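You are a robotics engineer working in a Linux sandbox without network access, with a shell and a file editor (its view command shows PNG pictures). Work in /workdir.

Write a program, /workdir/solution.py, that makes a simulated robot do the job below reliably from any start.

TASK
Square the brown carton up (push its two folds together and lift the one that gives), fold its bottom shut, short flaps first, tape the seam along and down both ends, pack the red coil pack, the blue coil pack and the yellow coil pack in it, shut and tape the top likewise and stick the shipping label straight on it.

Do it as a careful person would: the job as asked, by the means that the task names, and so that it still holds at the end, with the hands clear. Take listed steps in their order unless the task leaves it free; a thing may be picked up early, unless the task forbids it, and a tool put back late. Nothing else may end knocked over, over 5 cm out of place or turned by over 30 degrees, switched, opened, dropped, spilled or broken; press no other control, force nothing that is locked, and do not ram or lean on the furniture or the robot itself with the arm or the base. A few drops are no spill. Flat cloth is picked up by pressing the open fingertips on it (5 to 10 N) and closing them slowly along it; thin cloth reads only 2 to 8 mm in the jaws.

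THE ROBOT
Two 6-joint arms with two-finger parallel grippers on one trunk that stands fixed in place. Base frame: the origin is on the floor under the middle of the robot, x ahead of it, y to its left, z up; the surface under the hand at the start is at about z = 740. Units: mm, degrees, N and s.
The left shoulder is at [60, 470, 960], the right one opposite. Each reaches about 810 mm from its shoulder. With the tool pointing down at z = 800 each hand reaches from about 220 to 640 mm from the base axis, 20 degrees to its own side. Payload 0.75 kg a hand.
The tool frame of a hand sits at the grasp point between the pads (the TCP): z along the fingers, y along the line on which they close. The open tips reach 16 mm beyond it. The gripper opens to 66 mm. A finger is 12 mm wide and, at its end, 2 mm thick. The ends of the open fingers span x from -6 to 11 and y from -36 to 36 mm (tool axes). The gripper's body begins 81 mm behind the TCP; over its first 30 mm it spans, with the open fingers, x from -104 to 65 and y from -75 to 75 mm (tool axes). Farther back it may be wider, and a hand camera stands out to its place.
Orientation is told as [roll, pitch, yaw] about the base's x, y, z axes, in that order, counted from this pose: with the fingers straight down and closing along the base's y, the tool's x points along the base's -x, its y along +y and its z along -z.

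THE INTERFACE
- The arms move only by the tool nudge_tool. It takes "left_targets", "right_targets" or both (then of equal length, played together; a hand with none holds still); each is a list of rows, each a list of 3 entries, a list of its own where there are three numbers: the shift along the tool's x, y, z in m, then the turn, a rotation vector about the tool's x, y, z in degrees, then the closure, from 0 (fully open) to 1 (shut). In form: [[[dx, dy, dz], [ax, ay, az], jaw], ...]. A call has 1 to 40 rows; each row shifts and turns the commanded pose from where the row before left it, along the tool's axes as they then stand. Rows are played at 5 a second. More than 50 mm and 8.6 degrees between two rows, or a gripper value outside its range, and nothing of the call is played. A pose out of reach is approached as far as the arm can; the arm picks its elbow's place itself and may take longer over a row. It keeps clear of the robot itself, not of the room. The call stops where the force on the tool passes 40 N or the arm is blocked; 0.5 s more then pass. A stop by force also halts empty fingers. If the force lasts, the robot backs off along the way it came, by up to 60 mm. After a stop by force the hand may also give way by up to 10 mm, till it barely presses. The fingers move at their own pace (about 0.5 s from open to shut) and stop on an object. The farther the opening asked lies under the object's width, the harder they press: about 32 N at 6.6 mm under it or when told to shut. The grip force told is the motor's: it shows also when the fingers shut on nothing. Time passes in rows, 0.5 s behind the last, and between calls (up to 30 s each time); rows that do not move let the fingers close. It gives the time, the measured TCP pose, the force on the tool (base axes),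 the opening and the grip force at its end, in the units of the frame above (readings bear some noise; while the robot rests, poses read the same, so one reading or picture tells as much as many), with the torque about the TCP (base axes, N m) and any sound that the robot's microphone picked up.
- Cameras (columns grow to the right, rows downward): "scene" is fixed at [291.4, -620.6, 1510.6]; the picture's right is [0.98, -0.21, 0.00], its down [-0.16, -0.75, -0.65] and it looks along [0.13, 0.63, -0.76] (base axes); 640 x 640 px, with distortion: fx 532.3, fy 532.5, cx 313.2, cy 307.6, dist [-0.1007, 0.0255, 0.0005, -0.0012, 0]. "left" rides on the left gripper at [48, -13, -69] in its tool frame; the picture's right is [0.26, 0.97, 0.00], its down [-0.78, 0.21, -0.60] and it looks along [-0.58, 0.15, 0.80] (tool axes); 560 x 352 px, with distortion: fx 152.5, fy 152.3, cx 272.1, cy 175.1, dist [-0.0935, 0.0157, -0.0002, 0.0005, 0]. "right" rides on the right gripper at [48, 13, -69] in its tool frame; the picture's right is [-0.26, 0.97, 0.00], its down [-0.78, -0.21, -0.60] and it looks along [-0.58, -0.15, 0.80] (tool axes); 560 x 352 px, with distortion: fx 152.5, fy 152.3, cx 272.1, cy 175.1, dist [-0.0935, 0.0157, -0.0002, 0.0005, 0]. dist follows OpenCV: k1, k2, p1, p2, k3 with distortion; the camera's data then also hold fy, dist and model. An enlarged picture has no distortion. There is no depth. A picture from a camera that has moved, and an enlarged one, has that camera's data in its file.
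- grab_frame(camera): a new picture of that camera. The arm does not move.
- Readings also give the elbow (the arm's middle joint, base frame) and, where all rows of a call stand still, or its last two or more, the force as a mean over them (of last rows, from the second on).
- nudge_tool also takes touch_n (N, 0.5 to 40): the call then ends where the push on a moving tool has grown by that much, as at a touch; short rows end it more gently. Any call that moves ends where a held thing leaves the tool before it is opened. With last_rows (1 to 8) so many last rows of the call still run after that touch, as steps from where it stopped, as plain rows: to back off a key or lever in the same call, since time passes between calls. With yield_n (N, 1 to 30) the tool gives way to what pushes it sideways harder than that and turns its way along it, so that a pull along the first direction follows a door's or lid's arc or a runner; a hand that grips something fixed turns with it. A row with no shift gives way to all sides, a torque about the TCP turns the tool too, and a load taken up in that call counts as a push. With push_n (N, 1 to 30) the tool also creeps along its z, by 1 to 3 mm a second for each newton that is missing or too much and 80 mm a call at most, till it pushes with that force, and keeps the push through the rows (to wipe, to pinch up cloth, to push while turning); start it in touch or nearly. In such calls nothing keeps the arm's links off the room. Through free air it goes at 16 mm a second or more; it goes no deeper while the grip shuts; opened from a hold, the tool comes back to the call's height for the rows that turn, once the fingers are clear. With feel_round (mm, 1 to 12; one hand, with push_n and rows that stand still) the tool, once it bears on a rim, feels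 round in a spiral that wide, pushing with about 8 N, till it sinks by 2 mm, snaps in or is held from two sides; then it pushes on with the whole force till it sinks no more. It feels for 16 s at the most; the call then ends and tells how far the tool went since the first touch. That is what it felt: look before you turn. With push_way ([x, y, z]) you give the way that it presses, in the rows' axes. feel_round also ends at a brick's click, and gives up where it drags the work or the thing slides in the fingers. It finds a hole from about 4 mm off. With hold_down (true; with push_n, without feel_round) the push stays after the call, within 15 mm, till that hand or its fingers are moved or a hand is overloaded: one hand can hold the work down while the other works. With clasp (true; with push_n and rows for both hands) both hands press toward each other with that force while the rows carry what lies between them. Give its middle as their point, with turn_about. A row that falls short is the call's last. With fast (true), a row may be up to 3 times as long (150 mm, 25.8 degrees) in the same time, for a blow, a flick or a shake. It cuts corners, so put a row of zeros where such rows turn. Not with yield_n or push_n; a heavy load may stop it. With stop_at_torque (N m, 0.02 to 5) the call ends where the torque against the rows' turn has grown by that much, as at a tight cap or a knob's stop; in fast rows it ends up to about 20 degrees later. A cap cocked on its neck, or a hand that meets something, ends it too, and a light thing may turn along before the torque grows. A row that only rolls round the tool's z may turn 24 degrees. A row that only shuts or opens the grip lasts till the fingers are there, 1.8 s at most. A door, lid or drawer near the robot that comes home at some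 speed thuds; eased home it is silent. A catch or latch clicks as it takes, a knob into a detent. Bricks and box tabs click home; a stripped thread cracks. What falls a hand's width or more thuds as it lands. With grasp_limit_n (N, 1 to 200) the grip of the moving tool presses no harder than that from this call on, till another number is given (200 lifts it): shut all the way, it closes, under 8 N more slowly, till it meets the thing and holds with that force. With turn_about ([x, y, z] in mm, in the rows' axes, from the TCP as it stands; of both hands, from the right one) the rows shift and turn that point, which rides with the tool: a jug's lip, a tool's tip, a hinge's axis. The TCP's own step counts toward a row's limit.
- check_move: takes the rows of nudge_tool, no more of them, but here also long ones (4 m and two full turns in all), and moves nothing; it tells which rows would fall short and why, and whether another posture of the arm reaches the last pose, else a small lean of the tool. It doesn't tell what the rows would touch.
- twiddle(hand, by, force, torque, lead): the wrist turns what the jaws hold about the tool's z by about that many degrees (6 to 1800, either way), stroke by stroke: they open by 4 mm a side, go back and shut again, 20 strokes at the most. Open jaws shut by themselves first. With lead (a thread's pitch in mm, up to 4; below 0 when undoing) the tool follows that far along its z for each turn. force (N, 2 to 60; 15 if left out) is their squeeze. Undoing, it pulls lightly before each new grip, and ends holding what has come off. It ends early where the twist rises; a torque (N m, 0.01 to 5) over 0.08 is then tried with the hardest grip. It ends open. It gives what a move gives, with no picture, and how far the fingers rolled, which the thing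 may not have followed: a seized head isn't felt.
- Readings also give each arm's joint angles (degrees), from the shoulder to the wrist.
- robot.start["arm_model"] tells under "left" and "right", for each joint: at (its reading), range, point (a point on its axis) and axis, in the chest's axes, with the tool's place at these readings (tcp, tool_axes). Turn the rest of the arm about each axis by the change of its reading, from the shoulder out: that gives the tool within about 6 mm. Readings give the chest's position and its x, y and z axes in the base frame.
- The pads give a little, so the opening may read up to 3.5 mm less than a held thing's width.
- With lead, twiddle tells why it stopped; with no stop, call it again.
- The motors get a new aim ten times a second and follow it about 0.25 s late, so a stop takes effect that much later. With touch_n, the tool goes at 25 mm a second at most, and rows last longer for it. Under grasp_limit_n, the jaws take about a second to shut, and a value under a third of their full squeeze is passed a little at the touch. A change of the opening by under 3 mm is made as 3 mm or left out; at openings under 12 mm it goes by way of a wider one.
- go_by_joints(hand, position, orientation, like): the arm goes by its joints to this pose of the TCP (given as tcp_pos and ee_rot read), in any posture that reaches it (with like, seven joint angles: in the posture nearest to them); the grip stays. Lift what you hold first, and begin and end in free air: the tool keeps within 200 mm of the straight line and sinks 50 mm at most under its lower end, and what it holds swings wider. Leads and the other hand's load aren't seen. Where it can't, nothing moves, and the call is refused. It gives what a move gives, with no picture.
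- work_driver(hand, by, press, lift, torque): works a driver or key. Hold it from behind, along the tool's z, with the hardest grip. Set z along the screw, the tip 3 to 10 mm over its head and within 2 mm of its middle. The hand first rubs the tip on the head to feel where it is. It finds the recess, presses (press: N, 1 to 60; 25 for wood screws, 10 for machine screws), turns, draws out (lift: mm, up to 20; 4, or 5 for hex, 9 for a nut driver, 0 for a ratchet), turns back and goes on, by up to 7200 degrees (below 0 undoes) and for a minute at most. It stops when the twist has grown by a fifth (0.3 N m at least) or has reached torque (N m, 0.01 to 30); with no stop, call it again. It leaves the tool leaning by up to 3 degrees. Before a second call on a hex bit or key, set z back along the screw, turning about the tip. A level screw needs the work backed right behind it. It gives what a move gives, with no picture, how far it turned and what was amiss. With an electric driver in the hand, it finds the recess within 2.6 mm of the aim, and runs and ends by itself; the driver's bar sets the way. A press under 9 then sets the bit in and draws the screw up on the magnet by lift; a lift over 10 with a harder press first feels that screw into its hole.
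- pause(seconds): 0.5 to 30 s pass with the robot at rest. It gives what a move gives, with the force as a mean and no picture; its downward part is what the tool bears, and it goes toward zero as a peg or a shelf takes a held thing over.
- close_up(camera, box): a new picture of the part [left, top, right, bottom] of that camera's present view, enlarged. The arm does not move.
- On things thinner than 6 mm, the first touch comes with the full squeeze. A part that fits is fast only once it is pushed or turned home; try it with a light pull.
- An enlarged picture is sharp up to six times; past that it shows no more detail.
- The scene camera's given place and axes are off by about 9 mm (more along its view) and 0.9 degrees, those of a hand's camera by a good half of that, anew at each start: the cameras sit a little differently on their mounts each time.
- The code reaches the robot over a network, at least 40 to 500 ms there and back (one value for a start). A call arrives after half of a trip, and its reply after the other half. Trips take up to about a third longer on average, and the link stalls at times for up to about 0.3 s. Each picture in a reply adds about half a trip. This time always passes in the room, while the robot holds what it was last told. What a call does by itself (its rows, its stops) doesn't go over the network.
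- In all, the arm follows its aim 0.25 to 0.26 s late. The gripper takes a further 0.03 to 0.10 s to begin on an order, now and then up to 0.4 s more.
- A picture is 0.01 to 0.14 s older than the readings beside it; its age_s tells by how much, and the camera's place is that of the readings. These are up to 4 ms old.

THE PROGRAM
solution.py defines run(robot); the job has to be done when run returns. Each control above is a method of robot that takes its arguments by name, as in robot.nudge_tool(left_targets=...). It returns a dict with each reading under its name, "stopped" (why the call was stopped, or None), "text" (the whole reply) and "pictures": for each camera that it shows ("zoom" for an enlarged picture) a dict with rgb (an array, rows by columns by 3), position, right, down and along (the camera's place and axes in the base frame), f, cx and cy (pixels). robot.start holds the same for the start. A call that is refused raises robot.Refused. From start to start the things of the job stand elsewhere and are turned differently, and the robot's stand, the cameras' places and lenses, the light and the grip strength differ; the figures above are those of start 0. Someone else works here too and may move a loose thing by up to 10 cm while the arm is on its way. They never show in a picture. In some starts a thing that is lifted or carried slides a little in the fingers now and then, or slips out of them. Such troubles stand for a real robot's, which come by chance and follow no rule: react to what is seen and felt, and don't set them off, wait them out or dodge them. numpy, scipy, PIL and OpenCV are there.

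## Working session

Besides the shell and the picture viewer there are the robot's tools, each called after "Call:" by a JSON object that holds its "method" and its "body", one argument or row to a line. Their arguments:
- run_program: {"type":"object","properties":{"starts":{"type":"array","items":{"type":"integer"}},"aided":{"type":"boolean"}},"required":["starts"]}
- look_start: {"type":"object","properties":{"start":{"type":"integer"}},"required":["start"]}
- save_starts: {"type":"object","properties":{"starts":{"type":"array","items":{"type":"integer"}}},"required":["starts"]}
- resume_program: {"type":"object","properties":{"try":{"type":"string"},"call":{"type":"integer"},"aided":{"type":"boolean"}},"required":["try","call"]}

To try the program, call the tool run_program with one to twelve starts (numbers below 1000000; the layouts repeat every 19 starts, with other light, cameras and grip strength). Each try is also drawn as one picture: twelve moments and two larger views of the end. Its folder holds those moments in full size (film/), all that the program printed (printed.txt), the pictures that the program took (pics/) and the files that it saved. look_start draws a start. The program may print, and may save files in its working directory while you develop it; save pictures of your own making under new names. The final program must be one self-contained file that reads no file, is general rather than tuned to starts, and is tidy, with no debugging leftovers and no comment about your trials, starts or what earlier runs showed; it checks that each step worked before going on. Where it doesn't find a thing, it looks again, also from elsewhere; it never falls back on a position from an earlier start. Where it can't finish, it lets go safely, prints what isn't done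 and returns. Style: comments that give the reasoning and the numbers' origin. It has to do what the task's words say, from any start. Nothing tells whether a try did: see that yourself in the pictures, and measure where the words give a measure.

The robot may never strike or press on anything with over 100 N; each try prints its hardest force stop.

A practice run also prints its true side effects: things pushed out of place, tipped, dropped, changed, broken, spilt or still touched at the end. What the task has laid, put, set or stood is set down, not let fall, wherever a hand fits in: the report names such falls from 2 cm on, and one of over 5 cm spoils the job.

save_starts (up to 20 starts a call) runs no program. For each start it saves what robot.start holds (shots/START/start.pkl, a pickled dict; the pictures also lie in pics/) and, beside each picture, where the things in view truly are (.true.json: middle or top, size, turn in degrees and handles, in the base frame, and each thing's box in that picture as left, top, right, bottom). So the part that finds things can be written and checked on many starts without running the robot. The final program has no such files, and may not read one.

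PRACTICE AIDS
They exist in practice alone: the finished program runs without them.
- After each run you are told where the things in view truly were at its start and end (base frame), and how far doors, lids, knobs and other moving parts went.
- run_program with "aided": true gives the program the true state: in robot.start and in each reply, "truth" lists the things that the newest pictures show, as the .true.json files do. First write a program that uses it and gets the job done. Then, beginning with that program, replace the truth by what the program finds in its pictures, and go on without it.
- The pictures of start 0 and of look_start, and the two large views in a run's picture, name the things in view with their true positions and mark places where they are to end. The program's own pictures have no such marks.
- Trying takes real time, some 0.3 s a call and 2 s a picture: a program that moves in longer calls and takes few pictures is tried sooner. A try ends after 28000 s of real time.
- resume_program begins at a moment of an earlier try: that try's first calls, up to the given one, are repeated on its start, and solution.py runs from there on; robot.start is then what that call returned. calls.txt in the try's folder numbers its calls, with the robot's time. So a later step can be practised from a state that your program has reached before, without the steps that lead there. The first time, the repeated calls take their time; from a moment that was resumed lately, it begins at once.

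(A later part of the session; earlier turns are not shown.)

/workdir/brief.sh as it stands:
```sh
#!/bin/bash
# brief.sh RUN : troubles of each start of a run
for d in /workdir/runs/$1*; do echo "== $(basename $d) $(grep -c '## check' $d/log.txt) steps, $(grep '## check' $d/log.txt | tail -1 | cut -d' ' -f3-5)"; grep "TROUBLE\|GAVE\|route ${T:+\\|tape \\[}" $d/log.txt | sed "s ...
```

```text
truly, at the end (base frame, mm): brown carton middle [471.0, -79.0, 792.0], turned -79.0 degrees; shipping label middle [360.0, -102.0, 845.0], turned 10.0 degrees; brown carton right top flap middle [409.0, -166.0, 839.0], turned to 89.8 degrees (shut 90.0, open 0.0); brown carton right wall middle [416.0, -204.0, 792.0], turned to 89.7 degrees (shut 90.0, open 0.0); brown carton back top flap middle [358.0, -101.0, 843.0], turned to 90.1 degrees (shut 90.0, open 0.0); grey pack tray middle [439.0, 278.0, 747.0], turned -89.0 degrees; brown carton front top flap middle [434.0, -86.0, 843.0], turned to 90.2 degrees (shut 90.0, open 0.0); red tape gun middle [384.0, -454.0, 769.0], turned -103.0 degrees; brown carton back wall middle [320.0, -108.0, 792.0], turned to 90.3 degrees (shut 90.0, open 0.0); blue work shirt middle [626.0, 388.0, 784.0], its own corners (two of the hem, then the upper outer ends) [[533.0, 380.0, 743.0], [636.0, 405.0, 742.0], [545.0, 264.0, 752.0], [558.0, 447.0, 741.0]], the middle of its top edge [734.0, 356.0, 745.0], 12% lying open; brown carton left top flap middle [382.0, -21.0, 839.0], turned to 89.8 degrees (shut 90.0, open 0.0); label feeder middle [643.0, -219.0, 777.0], turned -60.0 degrees; grey work shirt middle [638.0, -521.0, 786.0], its own corners (two of the hem, then the upper outer ends) [[733.0, -563.0, 742.0], [704.0, -545.0, 741.0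], [735.0, -482.0, 770.0], [733.0, -494.0, 744.0]], the middle of its top edge [580.0, -499.0, 820.0], 12% lying open; brown carton left wall middle [375.0, 16.0, 792.0], turned to 89.7 degrees (shut 90.0, open 0.0)
truly, parts that move: brown carton front bottom flap turns from 90 (shut) to 0 (open) degrees: 0 at the start, -1.2 to 90.4 on the way, 90 at the end; brown carton back bottom flap turns from 90 (shut) to 0 (open) degrees: 0 at the start, 0 to 90.3 on the way, 90 at the end; brown carton left bottom flap turns from 90 (shut) to 0 (open) degrees: 0 at the start, 0 to 126.5 on the way, 89.7 at the end; brown carton back wall turns from 90 (shut) to 0 (open) degrees: 178 at the start, 45 to 178 on the way, 90.3 at the end; brown carton left wall turns from 90 (shut) to 0 (open) degrees: 2 at the start, 2 to 135 on the way, 89.7 at the end; brown carton front top flap turns from 90 (shut) to 0 (open) degrees: 0 at the start, -1.3 to 90.3 on the way, 90.2 at the end; brown carton back top flap turns from 90 (shut) to 0 (open) degrees: 0 at the start, -1.4 to 90.4 on the way, 90.1 at the end; brown carton left top flap turns from 90 (shut) to 0 (open) degrees: 0 at the start, 0 to 126.5 on the way, 89.8 at the end
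tape the bottom: stopped in row 5 (right hand): the held thing left the tool; the commanded pose is now the measured one
pack the red pack: stopped in row 4 (left hand): the held thing left the tool; the commanded pose is now the measured one

start 4018: the program ran to its end; ended at 1736 s after 845 calls; force stops 0; side effects: none; picture: runs/115_start4018/film.png
truly, at the start (base frame, mm): brown carton middle [396.0, -91.0, 742.0], turned -106.0 degrees; red coil pack middle [341.0, 333.0, 766.0], turned -84.0 degrees; brown carton inside top [353.0, -79.0, 818.0], turned -106.0 degrees; blue coil pack middle [347.0, 245.0, 766.0], turned -87.0 degrees; yellow coil pack middle [354.0, 157.0, 766.0], turned -84.0 degrees; shipping label middle [561.0, -331.0, 815.0], turned -116.0 degrees; grey pack tray middle [347.0, 245.0, 747.0], turned -86.0 degrees; brown carton left bottom flap middle [324.0, -35.0, 748.0], turned to 0.0 degrees (shut 90.0, open 0.0); brown carton front bottom flap middle [311.0, -67.0, 742.0], turned to 0.0 degrees (shut 90.0, open 0.0); brown carton back bottom flap middle [270.0, -212.0, 751.0], turned to 0.0 degrees (shut 90.0, open 0.0); brown carton left wall middle [406.0, -57.0, 748.0], turned to 2.0 degrees (shut 90.0, open 0.0); blue work shirt middle [576.0, 338.0, 784.0], its own corners (two of the hem, then the upper outer ends) [[483.0, 330.0, 743.0], [586.0, 355.0, 742.0], [495.0, 214.0, 752.0], [508.0, 397.0, 741.0]], the middle of its top edge [684.0, 306.0, 745.0], 12% lying open; brown carton back wall middle [356.0, -236.0, 751.0], turned to 178.0 degrees (shut 90.0, open 0.0); brown carton left top flap middle [488.0, -80.0, 748.0], turned to 0.0 degrees (shut 90.0, open 0.0); brown carton front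 top flap middle [482.0, -115.0, 742.0], turned to 0.0 degrees (shut 90.0, open 0.0); brown carton back top flap middle [442.0, -259.0, 751.0], turned to 0.0 degrees (shut 90.0, open 0.0)
truly, at the end (base frame, mm): brown carton middle [481.0, -38.0, 792.0], turned -78.0 degrees; shipping label middle [369.0, -60.0, 845.0], turned 12.0 degrees; brown carton right top flap middle [421.0, -126.0, 839.0], turned to 89.9 degrees (shut 90.0, open 0.0); brown carton right wall middle [428.0, -164.0, 792.0], turned to 89.8 degrees (shut 90.0, open 0.0); blue work shirt middle [576.0, 338.0, 784.0], its own corners (two of the hem, then the upper outer ends) [[483.0, 330.0, 743.0], [586.0, 355.0, 742.0], [495.0, 214.0, 752.0], [508.0, 397.0, 741.0]], the middle of its top edge [684.0, 306.0, 745.0], 12% lying open; grey pack tray middle [347.0, 245.0, 747.0], turned -86.0 degrees; label feeder middle [584.0, -342.0, 777.0], turned -116.0 degrees; brown carton back top flap middle [368.0, -62.0, 843.0], turned to 90.1 degrees (shut 90.0, open 0.0); brown carton front top flap middle [443.0, -46.0, 843.0], turned to 90.2 degrees (shut 90.0, open 0.0); brown carton back wall middle [331.0, -70.0, 792.0], turned to 90.2 degrees (shut 90.0, open 0.0); red tape gun middle [359.0, -539.0, 769.0], turned -98.0 degrees; brown carton left top flap middle [391.0, 18.0, 839.0], turned to 89.9 degrees (shut 90.0, open 0.0); brown carton left wall middle [383.0, 55.0, 792.0], turned to 89.8 degrees (shut 90.0, open 0.0); grey work shirt middle [588.0, -571.0, 786.0], its own corners (two of the hem, then the upper outer ends) [[683.0, -613.0, 742.0], [654.0, -595.0, 741.0], [685.0, -532.0, 770.0], [683.0, -544.0, 744.0]], the middle of its top edge [530.0, -549.0, 820.0], 12% lying open
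truly, parts that move: brown carton left bottom flap turns from 90 (shut) to 0 (open) degrees: 0 at the start, 0 to 126.6 on the way, 89.7 at the end; brown carton front bottom flap turns from 90 (shut) to 0 (open) degrees: 0 at the start, -1.2 to 90.3 on the way, 90 at the end; brown carton back bottom flap turns from 90 (shut) to 0 (open) degrees: 0 at the start, 0 to 90.3 on the way, 90 at the end; brown carton left wall turns from 90 (shut) to 0 (open) degrees: 2 at the start, 2 to 135 on the way, 89.8 at the end; brown carton back wall turns from 90 (shut) to 0 (open) degrees: 178 at the start, 45 to 178 on the way, 90.2 at the end; brown carton left top flap turns from 90 (shut) to 0 (open) degrees: 0 at the start, 0 to 126.9 on the way, 89.9 at the end; brown carton front top flap turns from 90 (shut) to 0 (open) degrees: 0 at the start, -1.1 to 90.3 on the way, 90.2 at the end; brown carton back top flap turns from 90 (shut) to 0 (open) degrees: 0 at the start, -0.9 to 90.4 on the way, 90.1 at the end

start 4019: the program ran to its end; ended at 1962 s after 827 calls; force stops 1, the hardest at 40 N; side effects: none; picture: runs/115_start4019/film.png
truly, at the start (base frame, mm): brown carton middle [345.0, -81.0, 742.0], turned -100.0 degrees; red coil pack middle [384.0, 187.0, 766.0], turned 95.0 degrees; brown carton inside top [301.0, -74.0, 818.0], turned -100.0 degrees; blue coil pack middle [378.0, 275.0, 766.0], turned 93.0 degrees; yellow coil pack middle [372.0, 362.0, 766.0], turned 96.0 degrees; shipping label middle [551.0, -265.0, 815.0], turned -111.0 degrees; grey pack tray middle [378.0, 275.0, 747.0], turned 94.0 degrees; blue work shirt middle [576.0, 338.0, 784.0], its own corners (two of the hem, then the upper outer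 ends) [[483.0, 330.0, 743.0], [586.0, 355.0, 742.0], [495.0, 214.0, 752.0], [508.0, 397.0, 741.0]], the middle of its top edge [684.0, 306.0, 745.0], 12% lying open; brown carton left bottom flap middle [267.0, -32.0, 748.0], turned to 0.0 degrees (shut 90.0, open 0.0); brown carton front bottom flap middle [258.0, -66.0, 742.0], turned to 0.0 degrees (shut 90.0, open 0.0); brown carton left wall middle [351.0, -46.0, 748.0], turned to 2.0 degrees (shut 90.0, open 0.0); brown carton back bottom flap middle [232.0, -214.0, 751.0], turned to 0.0 degrees (shut 90.0, open 0.0); brown carton left top flap middle [435.0, -61.0, 748.0], turned to 0.0 degrees (shut 90.0, open 0.0); brown carton back wall middle [320.0, -229.0, 751.0], turned to 178.0 degrees (shut 90.0, open 0.0); brown carton front top flap middle [433.0, -96.0, 742.0], turned to 0.0 degrees (shut 90.0, open 0.0); brown carton back top flap middle [408.0, -244.0, 751.0], turned to 0.0 degrees (shut 90.0, open 0.0)
truly, at the end (base frame, mm): brown carton middle [423.0, -203.0, 792.0], turned -53.0 degrees; shipping label middle [551.0, -265.0, 815.0], turned -111.0 degrees; brown carton right top flap middle [407.0, -308.0, 839.0], turned to 90.0 degrees (shut 90.0, open 0.0); brown carton back top flap middle [332.0, -273.0, 843.0], turned to 90.2 degrees (shut 90.0, open 0.0); brown carton front top flap middle [393.0, -226.0, 843.0], turned to 90.3 degrees (shut 90.0, open 0.0); brown carton right wall middle [430.0, -338.0, 792.0], turned to 89.7 degrees (shut 90.0, open 0.0); brown carton left top flap middle [318.0, -190.0, 839.0], turned to 90.0 degrees (shut 90.0, open 0.0); brown carton back wall middle [301.0, -296.0, 792.0], turned to 90.3 degrees (shut 90.0, open 0.0); grey pack tray middle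 [378.0, 275.0, 747.0], turned 94.0 degrees; blue work shirt middle [576.0, 338.0, 784.0], its own corners (two of the hem, then the upper outer ends) [[483.0, 330.0, 743.0], [586.0, 355.0, 742.0], [495.0, 214.0, 752.0], [508.0, 397.0, 741.0]], the middle of its top edge [684.0, 306.0, 745.0], 12% lying open; brown carton left wall middle [295.0, -160.0, 792.0], turned to 89.7 degrees (shut 90.0, open 0.0); label feeder middle [575.0, -274.0, 777.0], turned -111.0 degrees; red tape gun middle [320.0, -568.0, 769.0], turned -45.0 degrees; grey work shirt middle [588.0, -571.0, 786.0], its own corners (two of the hem, then the upper outer ends) [[683.0, -613.0, 742.0], [654.0, -595.0, 741.0], [685.0, -532.0, 770.0], [683.0, -544.0, 744.0]], the middle of its top edge [530.0, -549.0, 820.0], 12% lying open
truly, parts that move: brown carton left bottom flap turns from 90 (shut) to 0 (open) degrees: 0 at the start, 0 to 126.6 on the way, 89.7 at the end; brown carton front bottom flap turns from 90 (shut) to 0 (open) degrees: 0 at the start, -1.3 to 90.3 on the way, 90 at the end; brown carton left wall turns from 90 (shut) to 0 (open) degrees: 2 at the start, 2 to 135 on the way, 89.7 at the end; brown carton back bottom flap turns from 90 (shut) to 0 (open) degrees: 0 at the start, -0.7 to 90.3 on the way, 90 at the end; brown carton left top flap turns from 90 (shut) to 0 (open) degrees: 0 at the start, 0 to 126.1 on the way, 90 at the end; brown carton back wall turns from 90 (shut) to 0 (open) degrees: 178 at the start, 45 to 178 on the way, 90.3 at the end; brown carton front top flap turns from 90 (shut) to 0 (open) degrees: 0 at the start, -1.8 to 90.3 on the way, 90.3 at the end; brown carton back top flap turns from 90 (shut) to 0 (open) degrees: 0 at the start,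 -1.1 to 90.3 on the way, 90.2 at the end
tape the top: a pose was out of reach
tape the top: stopped in row 3 (left hand): the force on the tool passed its limit at 40 N (the readings are from after the stop); the commanded pose is now the measured one
tape the top: a pose was out of reach
tape the top: a pose was out of reach
tape the top: a pose was out of reach

start 4020: the program ran to its end; ended at 1637 s after 751 calls; force stops 0; side effects: none; picture: runs/115_start4020/film.png
truly, at the start (base frame, mm): brown carton middle [376.0, -105.0, 742.0], turned -84.0 degrees; red coil pack middle [312.0, 331.0, 766.0], turned -74.0 degrees; brown carton inside top [331.0, -110.0, 818.0], turned -84.0 degrees; blue coil pack middle [334.0, 246.0, 766.0], turned -76.0 degrees; yellow coil pack middle [356.0, 161.0, 766.0], turned -73.0 degrees; shipping label middle [560.0, -290.0, 815.0], turned -83.0 degrees; brown carton left bottom flap middle [287.0, -79.0, 748.0], turned to 0.0 degrees (shut 90.0, open 0.0); brown carton front bottom flap middle [287.0, -115.0, 742.0], turned to 0.0 degrees (shut 90.0, open 0.0); grey pack tray middle [334.0, 246.0, 747.0], turned -75.0 degrees; brown carton left wall middle [372.0, -70.0, 748.0], turned to 2.0 degrees (shut 90.0, open 0.0); brown carton back bottom flap middle [304.0, -264.0, 751.0], turned to 0.0 degrees (shut 90.0, open 0.0); brown carton back wall middle [393.0, -254.0, 751.0], turned to 178.0 degrees (shut 90.0, open 0.0); brown carton left top flap middle [456.0, -60.0, 748.0], turned to 0.0 degrees (shut 90.0, open 0.0); brown carton front top flap middle [464.0, -95.0, 742.0], turned to 0.0 degrees (shut 90.0, open 0.0); brown carton back top flap middle [481.0, -244.0, 751.0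], turned to 0.0 degrees (shut 90.0, open 0.0); blue work shirt middle [576.0, 338.0, 784.0], its own corners (two of the hem, then the upper outer ends) [[483.0, 330.0, 743.0], [586.0, 355.0, 742.0], [495.0, 214.0, 752.0], [508.0, 397.0, 741.0]], the middle of its top edge [684.0, 306.0, 745.0], 12% lying open
truly, at the end (base frame, mm): brown carton middle [427.0, -102.0, 792.0], turned -89.0 degrees; shipping label middle [317.0, -105.0, 845.0], turned 1.0 degrees; brown carton right top flap middle [352.0, -178.0, 839.0], turned to 89.8 degrees (shut 90.0, open 0.0); brown carton right wall middle [353.0, -216.0, 792.0], turned to 89.7 degrees (shut 90.0, open 0.0); brown carton front top flap middle [389.0, -103.0, 843.0], turned to 90.1 degrees (shut 90.0, open 0.0); brown carton back top flap middle [312.0, -105.0, 843.0], turned to 90.0 degrees (shut 90.0, open 0.0); blue work shirt middle [576.0, 338.0, 784.0], its own corners (two of the hem, then the upper outer ends) [[483.0, 330.0, 743.0], [586.0, 355.0, 742.0], [495.0, 214.0, 752.0], [508.0, 397.0, 741.0]], the middle of its top edge [684.0, 306.0, 745.0], 12% lying open; grey pack tray middle [334.0, 246.0, 747.0], turned -75.0 degrees; label feeder middle [585.0, -287.0, 777.0], turned -83.0 degrees; brown carton back wall middle [274.0, -106.0, 792.0], turned to 90.3 degrees (shut 90.0, open 0.0); red tape gun middle [395.0, -528.0, 769.0], turned -90.0 degrees; brown carton left top flap middle [349.0, -30.0, 839.0], turned to 89.8 degrees (shut 90.0, open 0.0); grey work shirt middle [588.0, -571.0, 786.0], its own corners (two of the hem, then the upper outer ends) [[683.0, -613.0, 742.0], [654.0, -595.0, 741.0], [685.0, -532.0, 770.0], [683.0, -544.0, 744.0]], the middle of its top edge [530.0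, -549.0, 820.0], 12% lying open; brown carton left wall middle [348.0, 8.0, 792.0], turned to 89.7 degrees (shut 90.0, open 0.0)
truly, parts that move: brown carton left bottom flap turns from 90 (shut) to 0 (open) degrees: 0 at the start, 0 to 126.8 on the way, 89.7 at the end; brown carton front bottom flap turns from 90 (shut) to 0 (open) degrees: 0 at the start, -1.5 to 90.3 on the way, 90 at the end; brown carton left wall turns from 90 (shut) to 0 (open) degrees: 2 at the start, 2 to 135 on the way, 89.7 at the end; brown carton back bottom flap turns from 90 (shut) to 0 (open) degrees: 0 at the start, -0.7 to 90.3 on the way, 90 at the end; brown carton back wall turns from 90 (shut) to 0 (open) degrees: 178 at the start, 45 to 178 on the way, 90.3 at the end; brown carton left top flap turns from 90 (shut) to 0 (open) degrees: 0 at the start, 0 to 126.6 on the way, 89.8 at the end; brown carton front top flap turns from 90 (shut) to 0 (open) degrees: 0 at the start, -0.8 to 90.3 on the way, 90.1 at the end; brown carton back top flap turns from 90 (shut) to 0 (open) degrees: 0 at the start, -0.4 to 90.3 on the way, 90 at the end

start 4023: the program ran to its end; ended at 716 s after 336 calls; force stops 0; side effects: none; picture: runs/115_start4023/film.png
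truly, at the start (base frame, mm): brown carton middle [472.0, -173.0, 742.0], turned -104.0 degrees; red coil pack middle [475.0, 210.0, 766.0], turned -95.0 degrees; brown carton inside top [429.0, -163.0, 818.0], turned -104.0 degrees; blue coil pack middle [465.0, 122.0, 766.0], turned -97.0 degrees; yellow coil pack middle [455.0, 35.0, 766.0], turned -94.0 degrees; shipping label middle [682.0, -325.0, 815.0], turned -75.0 degrees; brown carton back bottom flap middle [351.0, -298.0, 751.0], turned to 0.0 degrees (shut 90.0, open 0.0); brown carton back wall middle [437.0, -319.0, 751.0], turned to 178.0 degrees (shut 90.0, open 0.0); brown carton front bottom flap middle [386.0, -152.0, 742.0], turned to 0.0 degrees (shut 90.0, open 0.0); brown carton left bottom flap middle [398.0, -119.0, 748.0], turned to 0.0 degrees (shut 90.0, open 0.0); brown carton back top flap middle [523.0, -340.0, 751.0], turned to 0.0 degrees (shut 90.0, open 0.0); brown carton left wall middle [481.0, -139.0, 748.0], turned to 2.0 degrees (shut 90.0, open 0.0); brown carton front top flap middle [559.0, -194.0, 742.0], turned to 0.0 degrees (shut 90.0, open 0.0); brown carton left top flap middle [563.0, -159.0, 748.0], turned to 0.0 degrees (shut 90.0, open 0.0); grey pack tray middle [465.0, 122.0, 747.0], turned -96.0 degrees; label feeder middle [708.0, -318.0, 777.0], turned -75.0 degrees
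truly, at the end (base frame, mm): brown carton middle [330.0, -135.0, 871.0], turned -86.0 degrees; red coil pack middle [475.0, 211.0, 766.0], turned -95.0 degrees; brown carton inside top [407.0, -131.0, 916.0], turned -86.0 degrees; blue coil pack middle [465.0, 124.0, 766.0], turned -97.0 degrees; yellow coil pack middle [455.0, 36.0, 766.0], turned -94.0 degrees; shipping label middle [682.0, -325.0, 815.0], turned -75.0 degrees; brown carton right bottom flap middle [413.0, -207.0, 923.0], turned to 77.5 degrees (shut 90.0, open 0.0); brown carton right wall middle [415.0, -242.0, 866.0], turned to 89.0 degrees (shut 90.0, open 0.0); brown carton front bottom flap middle [331.0, -139.0, 960.0], turned to 0.2 degrees (shut 90.0, open 0.0); brown carton back bottom flap middle [483.0, -130.0, 960.0], turned to 1.3 degrees (shut 90.0, open 0.0); brown carton back wall middle [484.0, -126.0, 871.0], turned to 91.0 degrees (shut 90.0, open 0.0); brown carton right top flap middle [415.0, -238.0, 781.0], turned to -0.0 degrees (shut 90.0, open 0.0); brown carton left bottom flap middle [401.0, -58.0, 932.0], turned to 74.6 degrees (shut 90.0, open 0.0); brown carton front top flap middle [330.0, -130.0, 783.0], turned to 0.7 degrees (shut 90.0, open 0.0); brown carton back top flap middle [483.0, -122.0, 783.0], turned to 0.5 degrees (shut 90.0, open 0.0); brown carton left wall middle [399.0, -19.0, 876.0], turned to 89.0 degrees (shut 90.0, open 0.0)
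truly, parts that move: brown carton back bottom flap turns from 90 (shut) to 0 (open) degrees: 0 at the start, 0 to 3.3 on the way, 1.3 at the end; brown carton back wall turns from 90 (shut) to 0 (open) degrees: 178 at the start, 45 to 178 on the way, 91 at the end; brown carton front bottom flap turns from 90 (shut) to 0 (open) degrees: 0 at the start, 0 to 0.2 on the way, 0.2 at the end; brown carton left bottom flap turns from 90 (shut) to 0 (open) degrees: 0 at the start, 0 to 123.9 on the way, 74.6 at the end; brown carton back top flap turns from 90 (shut) to 0 (open) degrees: 0 at the start, -0.3 to 0.6 on the way, 0.5 at the end; brown carton left wall turns from 90 (shut) to 0 (open) degrees: 2 at the start, 2 to 135 on the way, 89 at the end; brown carton front top flap turns from 90 (shut) to 0 (open) degrees: 0 at the start, 0 to 2.7 on the way, 0.7 at the end; brown carton left top flap turns from 90 (shut) to 0 (open) degrees: 0 at the start, -1 to 0.7 on the way, -0.1 at the end
fold the bottom's short flaps: a short flap is not creased
fold the bottom's short flaps: a short flap is not creased
fold the bottom's short flaps: a short flap is not creased
fold the bottom's short flaps: a short flap is not creased
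fold the bottom's short flaps: a short flap is not creased

start 4024: the program ran to its end; ended at 1769 s after 815 calls; force stops 0; side effects: none; picture: runs/115_start4024/film.png
truly, at the start (base frame, mm): brown carton middle [369.0, -75.0, 742.0], turned -90.0 degrees; red coil pack middle [349.0, 328.0, 766.0], turned -89.0 degrees; brown carton inside top [324.0, -75.0, 818.0], turned -90.0 degrees; blue coil pack middle [349.0, 240.0, 766.0], turned -91.0 degrees; yellow coil pack middle [349.0, 152.0, 766.0], turned -88.0 degrees; shipping label middle [583.0, -285.0, 815.0], turned -90.0 degrees; brown carton back bottom flap middle [280.0, -225.0, 751.0], turned to 0.0 degrees (shut 90.0, open 0.0); brown carton back wall middle [369.0, -225.0, 751.0], turned to 178.0 degrees (shut 90.0, open 0.0); brown carton front bottom flap middle [280.0, -75.0, 742.0], turned to 0.0 degrees (shut 90.0, open 0.0); brown carton left bottom flap middle [284.0, -40.0, 748.0], turned to 0.0 degrees (shut 90.0, open 0.0); brown carton left wall middle [369.0, -40.0, 748.0], turned to 2.0 degrees (shut 90.0, open 0.0); brown carton back top flap middle [458.0, -225.0, 751.0], turned to 0.0 degrees (shut 90.0, open 0.0); brown carton front top flap middle [458.0, -75.0, 742.0], turned to 0.0 degrees (shut 90.0, open 0.0); brown carton left top flap middle [454.0, -40.0, 748.0], turned to 0.0 degrees (shut 90.0, open 0.0); grey pack tray middle [349.0, 240.0, 747.0], turned -90.0 degrees; label feeder middle [609.0, -285.0, 777.0], turned -90.0 degrees
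truly, at the end (base frame, mm): brown carton middle [436.0, -96.0, 792.0], turned -77.0 degrees; shipping label middle [323.0, -123.0, 845.0], turned 13.0 degrees; brown carton right top flap middle [378.0, -185.0, 839.0], turned to 89.8 degrees (shut 90.0, open 0.0); brown carton right wall middle [386.0, -222.0, 792.0], turned to 89.7 degrees (shut 90.0, open 0.0); brown carton back top flap middle [324.0, -122.0, 843.0], turned to 90.1 degrees (shut 90.0, open 0.0); brown carton front top flap middle [399.0, -104.0, 843.0], turned to 90.1 degrees (shut 90.0, open 0.0); blue work shirt middle [576.0, 338.0, 784.0], its own corners (two of the hem, then the upper outer ends) [[483.0, 330.0, 743.0], [586.0, 355.0, 742.0], [495.0, 214.0, 752.0], [508.0, 397.0, 741.0]], the middle of its top edge [684.0, 306.0, 745.0], 12% lying open; grey pack tray middle [349.0, 240.0, 747.0], turned -90.0 degrees; brown carton back wall middle [287.0, -131.0, 792.0], turned to 90.3 degrees (shut 90.0, open 0.0); label feeder middle [609.0, -285.0, 777.0], turned -90.0 degrees; red tape gun middle [350.0, -506.0, 769.0], turned -89.0 degrees; brown carton left top flap middle [345.0, -41.0, 839.0], turned to 89.8 degrees (shut 90.0, open 0.0); grey work shirt middle [588.0, -571.0, 786.0], its own corners (two of the hem, then the upper outer ends) [[683.0, -613.0, 742.0], [654.0, -595.0, 741.0], [685.0, -532.0, 770.0], [683.0, -544.0, 744.0]], the middle of its top edge [530.0, -549.0, 820.0], 12% lying open; brown carton left wall middle [337.0, -4.0, 792.0], turned to 89.7 degrees (shut 90.0, open 0.0)
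truly, parts that move: brown carton back bottom flap turns from 90 (shut) to 0 (open) degrees: 0 at the start, 0 to 90.3 on the way, 90 at the end; brown carton back wall turns from 90 (shut) to 0 (open) degrees: 178 at the start, 45 to 178 on the way, 90.3 at the end; brown carton front bottom flap turns from 90 (shut) to 0 (open) degrees: 0 at the start, -1.4 to 90.3 on the way, 90 at the end; brown carton left bottom flap turns from 90 (shut) to 0 (open) degrees: 0 at the start, 0 to 127.1 on the way, 89.7 at the end; brown carton left wall turns from 90 (shut) to 0 (open) degrees: 2 at the start, 2 to 135 on the way, 89.7 at the end; brown carton back top flap turns from 90 (shut) to 0 (open) degrees: 0 at the start, -1 to 90.3 on the way, 90.1 at the end; brown carton front top flap turns from 90 (shut) to 0 (open) degrees: 0 at the start, -0.9 to 90.3 on the way, 90.1 at the end; brown carton left top flap turns from 90 (shut) to 0 (open) degrees: 0 at the start, 0 to 126.6 on the way, 89.8 at the end

start 4027: the program ran to its end; ended at 1632 s after 779 calls; force stops 0; side effects: blue coil pack was let fall 2 cm into its place; picture: runs/115_start4027/film.png
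truly, at the start (base frame, mm): brown carton middle [369.0, -25.0, 742.0], turned -90.0 degrees; red coil pack middle [349.0, 378.0, 766.0], turned -89.0 degrees; brown carton inside top [324.0, -25.0, 818.0], turned -90.0 degrees; blue coil pack middle [349.0, 290.0, 766.0], turned -91.0 degrees; yellow coil pack middle [349.0, 202.0, 766.0], turned -88.0 degrees; shipping label middle [583.0, -235.0, 815.0], turned -90.0 degrees; brown carton left bottom flap middle [284.0, 10.0, 748.0], turned to 0.0 degrees (shut 90.0, open 0.0); brown carton front bottom flap middle [280.0, -25.0, 742.0], turned to 0.0 degrees (shut 90.0, open 0.0); blue work shirt middle [576.0, 388.0, 784.0], its own corners (two of the hem, then the upper outer ends) [[483.0, 380.0, 743.0], [586.0, 405.0, 742.0], [495.0, 264.0, 752.0], [508.0, 447.0, 741.0]], the middle of its top edge [684.0, 356.0, 745.0], 12% lying open; grey pack tray middle [349.0, 290.0, 747.0], turned -90.0 degrees; brown carton left wall middle [369.0, 10.0, 748.0], turned to 2.0 degrees (shut 90.0, open 0.0); brown carton back bottom flap middle [280.0, -175.0, 751.0], turned to 0.0 degrees (shut 90.0, open 0.0); brown carton back wall middle [369.0, -175.0, 751.0], turned to 178.0 degrees (shut 90.0, open 0.0); brown carton left top flap middle [454.0, 10.0, 748.0], turned to 0.0 degrees (shut 90.0, open 0.0); brown carton front top flap middle [458.0, -25.0, 742.0], turned to 0.0 degrees (shut 90.0, open 0.0); brown carton back top flap middle [458.0, -175.0, 751.0], turned to 0.0 degrees (shut 90.0, open 0.0)
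truly, at the end (base frame, mm): brown carton middle [439.0, -34.0, 792.0], turned -79.0 degrees; shipping label middle [328.0, -56.0, 845.0], turned 10.0 degrees; brown carton right top flap middle [378.0, -121.0, 839.0], turned to 89.9 degrees (shut 90.0, open 0.0); brown carton right wall middle [385.0, -159.0, 792.0], turned to 89.7 degrees (shut 90.0, open 0.0); grey pack tray middle [349.0, 290.0, 747.0], turned -90.0 degrees; red tape gun middle [350.0, -454.0, 769.0], turned -89.0 degrees; blue work shirt middle [576.0, 388.0, 784.0], its own corners (two of the hem, then the upper outer ends) [[483.0, 380.0, 743.0], [586.0, 405.0, 742.0], [495.0, 264.0, 752.0], [508.0, 447.0, 741.0]], the middle of its top edge [684.0, 356.0, 745.0], 12% lying open; brown carton back top flap middle [326.0, -57.0, 843.0], turned to 90.1 degrees (shut 90.0, open 0.0); brown carton front top flap middle [402.0, -41.0, 843.0], turned to 90.2 degrees (shut 90.0, open 0.0); label feeder middle [609.0, -235.0, 777.0], turned -90.0 degrees; brown carton left top flap middle [349.0, 23.0, 839.0], turned to 89.8 degrees (shut 90.0, open 0.0); brown carton left wall middle [342.0, 61.0, 792.0], turned to 89.7 degrees (shut 90.0, open 0.0); grey work shirt middle [588.0, -521.0, 786.0], its own corners (two of the hem, then the upper outer ends) [[683.0, -563.0, 742.0], [654.0, -545.0, 741.0], [685.0, -482.0, 770.0], [683.0, -494.0, 744.0]], the middle of its top edge [529.0, -499.0, 820.0], 12% lying open; brown carton back wall middle [288.0, -64.0, 792.0], turned to 90.3 degrees (shut 90.0, open 0.0)
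truly, parts that move: brown carton left bottom flap turns from 90 (shut) to 0 (open) degrees: 0 at the start, 0 to 126.7 on the way, 89.7 at the end; brown carton front bottom flap turns from 90 (shut) to 0 (open) degrees: 0 at the start, -1.2 to 90.4 on the way, 90 at the end; brown carton left wall turns from 90 (shut) to 0 (open) degrees: 2 at the start, 2 to 135 on the way, 89.7 at the end; brown carton back bottom flap turns from 90 (shut) to 0 (open) degrees: 0 at the start, 0 to 90.3 on the way, 90 at the end; brown carton back wall turns from 90 (shut) to 0 (open) degrees: 178 at the start, 45 to 178 on the way, 90.3 at the end; brown carton left top flap turns from 90 (shut) to 0 (open) degrees: 0 at the start, 0 to 127 on the way, 89.8 at the end; brown carton front top flap turns from 90 (shut) to 0 (open) degrees: 0 at the start, -1.5 to 90.3 on the way, 90.2 at the end; brown carton back top flap turns from 90 (shut) to 0 (open) degrees: 0 at the start, -0.9 to 90.3 on the way, 90.1 at the end
```

```bash
cd /workdir; W=220 ./brief.sh 115 2>/dev/null | head -120; wc -l parts/*.py
```

```text
== 115_start4010 18 steps, s18 call 824
== 115_start4011 18 steps, s18 call 795
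[138] TROUBLE fold the bottom's short flaps: a short flap is not creased ['crease2008']
== 115_start4013 18 steps, s18 call 779
[647] TROUBLE tape the top: the right arm cannot follow its path ['seal2164', 'tape2146', 'finish1693', 'go1656', 'go1062', 'move1056']
== 115_start4014 18 steps, s18 call 777
== 115_start4016 18 steps, s18 call 819
== 115_start4017 18 steps, s18 call 887
[268] TROUBLE tape the bottom: stopped in row 5 (right hand): the held thing left the tool ['seal2163', 'take_gun2101', 'go1062', 'move1059', 'play1041', 'call1008']
[445] TROUBLE pack the red pack: stopped in row 4 (left hand): the held thing left the tool ['pack2252', 'park_pack2236', 'approach1144', 'travel1122', 'play1041', 'call1008']
== 115_start4018 18 steps, s18 call 845
== 115_start4019 14 steps, s14 call 534
[624] TROUBLE tape the top: a pose was out of reach ['seal2164', 'tape2145', 'shift1065', 'go1062', 'move1059', 'play1041', 'call1008']
[718] TROUBLE tape the top: stopped in row 3 (left hand):  at 40 N  ['seal2164', 'tape2133', 'go1062', 'move1059', 'play1041', 'call1008']
[753] TROUBLE tape the top: a pose was out of reach ['seal2163', 'take_gun2098', 'grip_gun1842', 'go1062', 'move1059', 'play1041', 'call1008']
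[781] TROUBLE tape the top: a pose was out of reach ['seal2163', 'take_gun2098', 'grip_gun1842', 'go1062', 'move1059', 'play1041', 'call1008']
[809] TROUBLE tape the top: a pose was out of reach ['seal2163', 'take_gun2098', 'grip_gun1842', 'go1062', 'move1059', 'play1041', 'call1008']
GAVE UP tape the top
== 115_start4020 18 steps, s18 call 751
== 115_start4023 4 steps, s4 call 160
[200] TROUBLE fold the bottom's short flaps: a short flap is not creased ['crease2008']
[232] TROUBLE fold the bottom's short flaps: a short flap is not creased ['crease2008']
[262] TROUBLE fold the bottom's short flaps: a short flap is not creased ['crease2008']
[292] TROUBLE fold the bottom's short flaps: a short flap is not creased ['crease2008']
[322] TROUBLE fold the bottom's short flaps: a short flap is not creased ['crease2008']
GAVE UP fold the bottom's short flaps
== 115_start4024 18 steps, s18 call 815
== 115_start4027 18 steps, s18 call 779
   148 parts/10_geometry.py
   127 parts/20_arm.py
   151 parts/30_shapes.py
   322 parts/40_seeing.py
   126 parts/50_room.py
   315 parts/60_motion.py
   427 parts/70_poses.py
    87 parts/75_roller.py
   699 parts/80_job.py
  2402 total
```

```bash
cd /workdir; tail -n 60 runs/115_start4019/log.txt | cut -c1-260
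```

```text
[424] find yellow coil pack 130 (371,369,6) [ 5.3  3.  -0.8]
~ pack  13
[429] find yellow coil pack 8 (369,369,6) [ 3.2  3.  -0.5]
[433] hold yellow [31.  6. 26.]
[435] hold yellow [31.  6. 26.]
[443] find yellow coil pack 130 (280,58,14) [-1.3  0.5 -0.3]
[448] find yellow coil pack 8 (283,59,15) [ 2.6  1.8 -0.1]
[452] hold yellow [31.  4. 28.]
[458] hold yellow [31.  4. 28.]
[468] seen (412.0,-102.7) -90.0 w90 f[1 0 1 0] 1.00 d [ 0. -0.] true [ 411.1 -102.6  792. ] -89.7 rb90 lb90 rt0 lt0 bt1 Ft-1 lw90
## checkpoint s12 call 468 t None
[484] seen (410.7,-97.4) -94.8 w90 f[1 1 1 0] 0.94 d [-1. -5.] true [410.  -97.1 792. ] -94.3 lb90 rb90 lt0 rt0 bt1 Ft-1 lw90
~ fold 411,-97,-95 19
[502] seen (410.9,-97.6) -94.9 w90 f[72 72  1  0] 0.95 d [ 0. -0.] true [410.  -97.1 792. ] -94.3 lb90 lt76 bt1 rt76 Ft-1 lw90
## checkpoint s13 call 502 t None
~ fold  19
[534] seen (411.4,-99.8) -93.2 w90 f[85 86 43 44] 0.89 d [ 1. -2.] true [412.  -99.6 792. ] -92.8 lt87 bt44 rt87 Ft45 lw90
## checkpoint s14 call 534 t None
[562] seen (365.9,-242.1) -54.5 w89 f[84 86 42 43] 0.97 d [ 4. -2.] true [ 366.  -241.7  792. ] -54.2 lt87 rt86 bt44 Ft45 lw90
[577] seen (364.3,-245.9) -52.4 w89 f[84 84 42 43] 0.96 d [-2. -4.] true [ 364.5 -245.8  792. ] -52.2 lt87 rt86 bt44 Ft45 lw90
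~ tapi 364,-246,-52 -13
[580] find red tape gun 130 (331,-567,-46) [-0.9  0.1 -0.4]
[588] find red tape gun 60 (328,-567,-46) [-3.1 -0.3 -0.4]
[624] !! ['left hand out of reach, approached as far as the arm can: row 2 (row 2: joint 2 at its end (1 is at the shoulder); short by 12.0 mm and 1.0 degrees)']
[624] TROUBLE tape the top: a pose was out of reach ['seal2164', 'tape2145', 'shift1065', 'go1062', 'move1059', 'play1041', 'call1008']
[624] recover
[625] !! ['left hand out of reach, approached as far as the arm can: row 1 (row 1: joint 2 at its end (1 is at the shoulder); short by 0.0 mm and 4.0 degrees)']
[629] heard [' snap']
[635] seen (364.7,-245.7) -52.1 w90 f[90 90 87 88] 0.89 d [0. 0.] true [ 364.  -245.8  792. ] -52.4 lt90 bt90 Ft90 rt90 lw90
[645] find red tape gun 130 (327,-566,-46) [-2.3 -0.  -0.4]
[662] seen (364.4,-245.4) -52.7 w90 f[90 90 90 89] 0.83 d [-0.  0.] true [ 364.5 -245.3  792. ] -52.0 lt90 rt90 bt90 Ft90 lw90
[677] seen (364.3,-245.4) -52.9 w90 f[90 90 90 89] 0.83 d [-0. -0.] true [ 364.5 -245.3  792. ] -52.0 lt90 rt90 bt90 Ft90 lw90
[692] seen (364.3,-245.4) -52.9 w90 f[90 90 91 90] 0.83 d [-0.  0.] true [ 364.5 -245.3  792. ] -52.0 lt90 rt90 bt90 Ft90 lw90
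~ tapi 364,-245,-53 -15
[695] find red tape gun 130 (328,-566,-45) [-1.3 -0.3  0.3]
[703] find red tape gun 60 (327,-566,-45) [-2.8 -0.5 -0.2]
[718] !! ['stopped in row 3 (left hand): the force on the tool passed its limit at 40 N (the readings are from after the stop); the commanded pose is now the measured one']
[718] TROUBLE tape the top: stopped in row 3 (left hand): the force on the tool passed its limit at 40 N (the readings are from after the stop); the commanded pose is now the measured one ['seal2164', 'tape2133', 'go1062', 'move1059', 'play1041', 'call1008']
[718] recover
[732] seen (364.7,-245.9) -52.0 w90 f[90 90 87 88] 0.90 d [ 0. -0.] true [ 364.5 -245.3  792. ] -52.0 lt90 bt90 Ft90 rt90 lw90
[742] find red tape gun 130 (323,-565,-45) [-3.  -0.3 -0.8]
~ tapi  -11
[747] find red tape gun 130 (325,-565,-45) [-1.   0.3 -0.3]
[753] !! ["right hand out of reach, approached as far as the arm can: row 4 (row 4: the arm would meet the robot's body; short by 7.0 mm and 0.0 degrees)"]
[753] TROUBLE tape the top: a pose was out of reach ['seal2163', 'take_gun2098', 'grip_gun1842', 'go1062', 'move1059', 'play1041', 'call1008']
[753] recover
[767] seen (364.3,-246.2) -52.6 w90 f[90 90 90 90] 0.86 d [-0. -0.] true [ 364.5 -245.3  792. ] -52.0 lt90 rt90 bt90 Ft90 lw90
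~ tapi  -14
[774] find red tape gun 130 (325,-565,-44) [-1.  -0.1  0.5]
[781] !! ["right hand out of reach, approached as far as the arm can: row 3 (row 3: the arm would meet the robot's body; short by 8.0 mm and 0.0 degrees)"]
[781] TROUBLE tape the top: a pose was out of reach ['seal2163', 'take_gun2098', 'grip_gun1842', 'go1062', 'move1059', 'play1041', 'call1008']
[781] recover
[795] seen (364.2,-246.1) -52.7 w90 f[90 90 90 90] 0.86 d [-0.  0.] true [ 364.5 -245.3  792. ] -52.0 lt90 rt90 bt90 Ft90 lw90
~ tapi  -17
[802] find red tape gun 130 (326,-565,-44) [-0.8 -0.4  0.5]
[809] !! ["right hand out of reach, approached as far as the arm can: row 3 (row 3: the arm would meet the robot's body; short by 7.0 mm and 0.0 degrees)"]
[809] TROUBLE tape the top: a pose was out of reach ['seal2163', 'take_gun2098', 'grip_gun1842', 'go1062', 'move1059', 'play1041', 'call1008']
GAVE UP tape the top
[809] recover
[823] seen (364.3,-246.2) -52.6 w90 f[90 90 90 90] 0.85 d [ 0. -0.] true [ 364.5 -245.3  792. ] -52.0 lt90 rt90 bt90 Ft90 lw90
```

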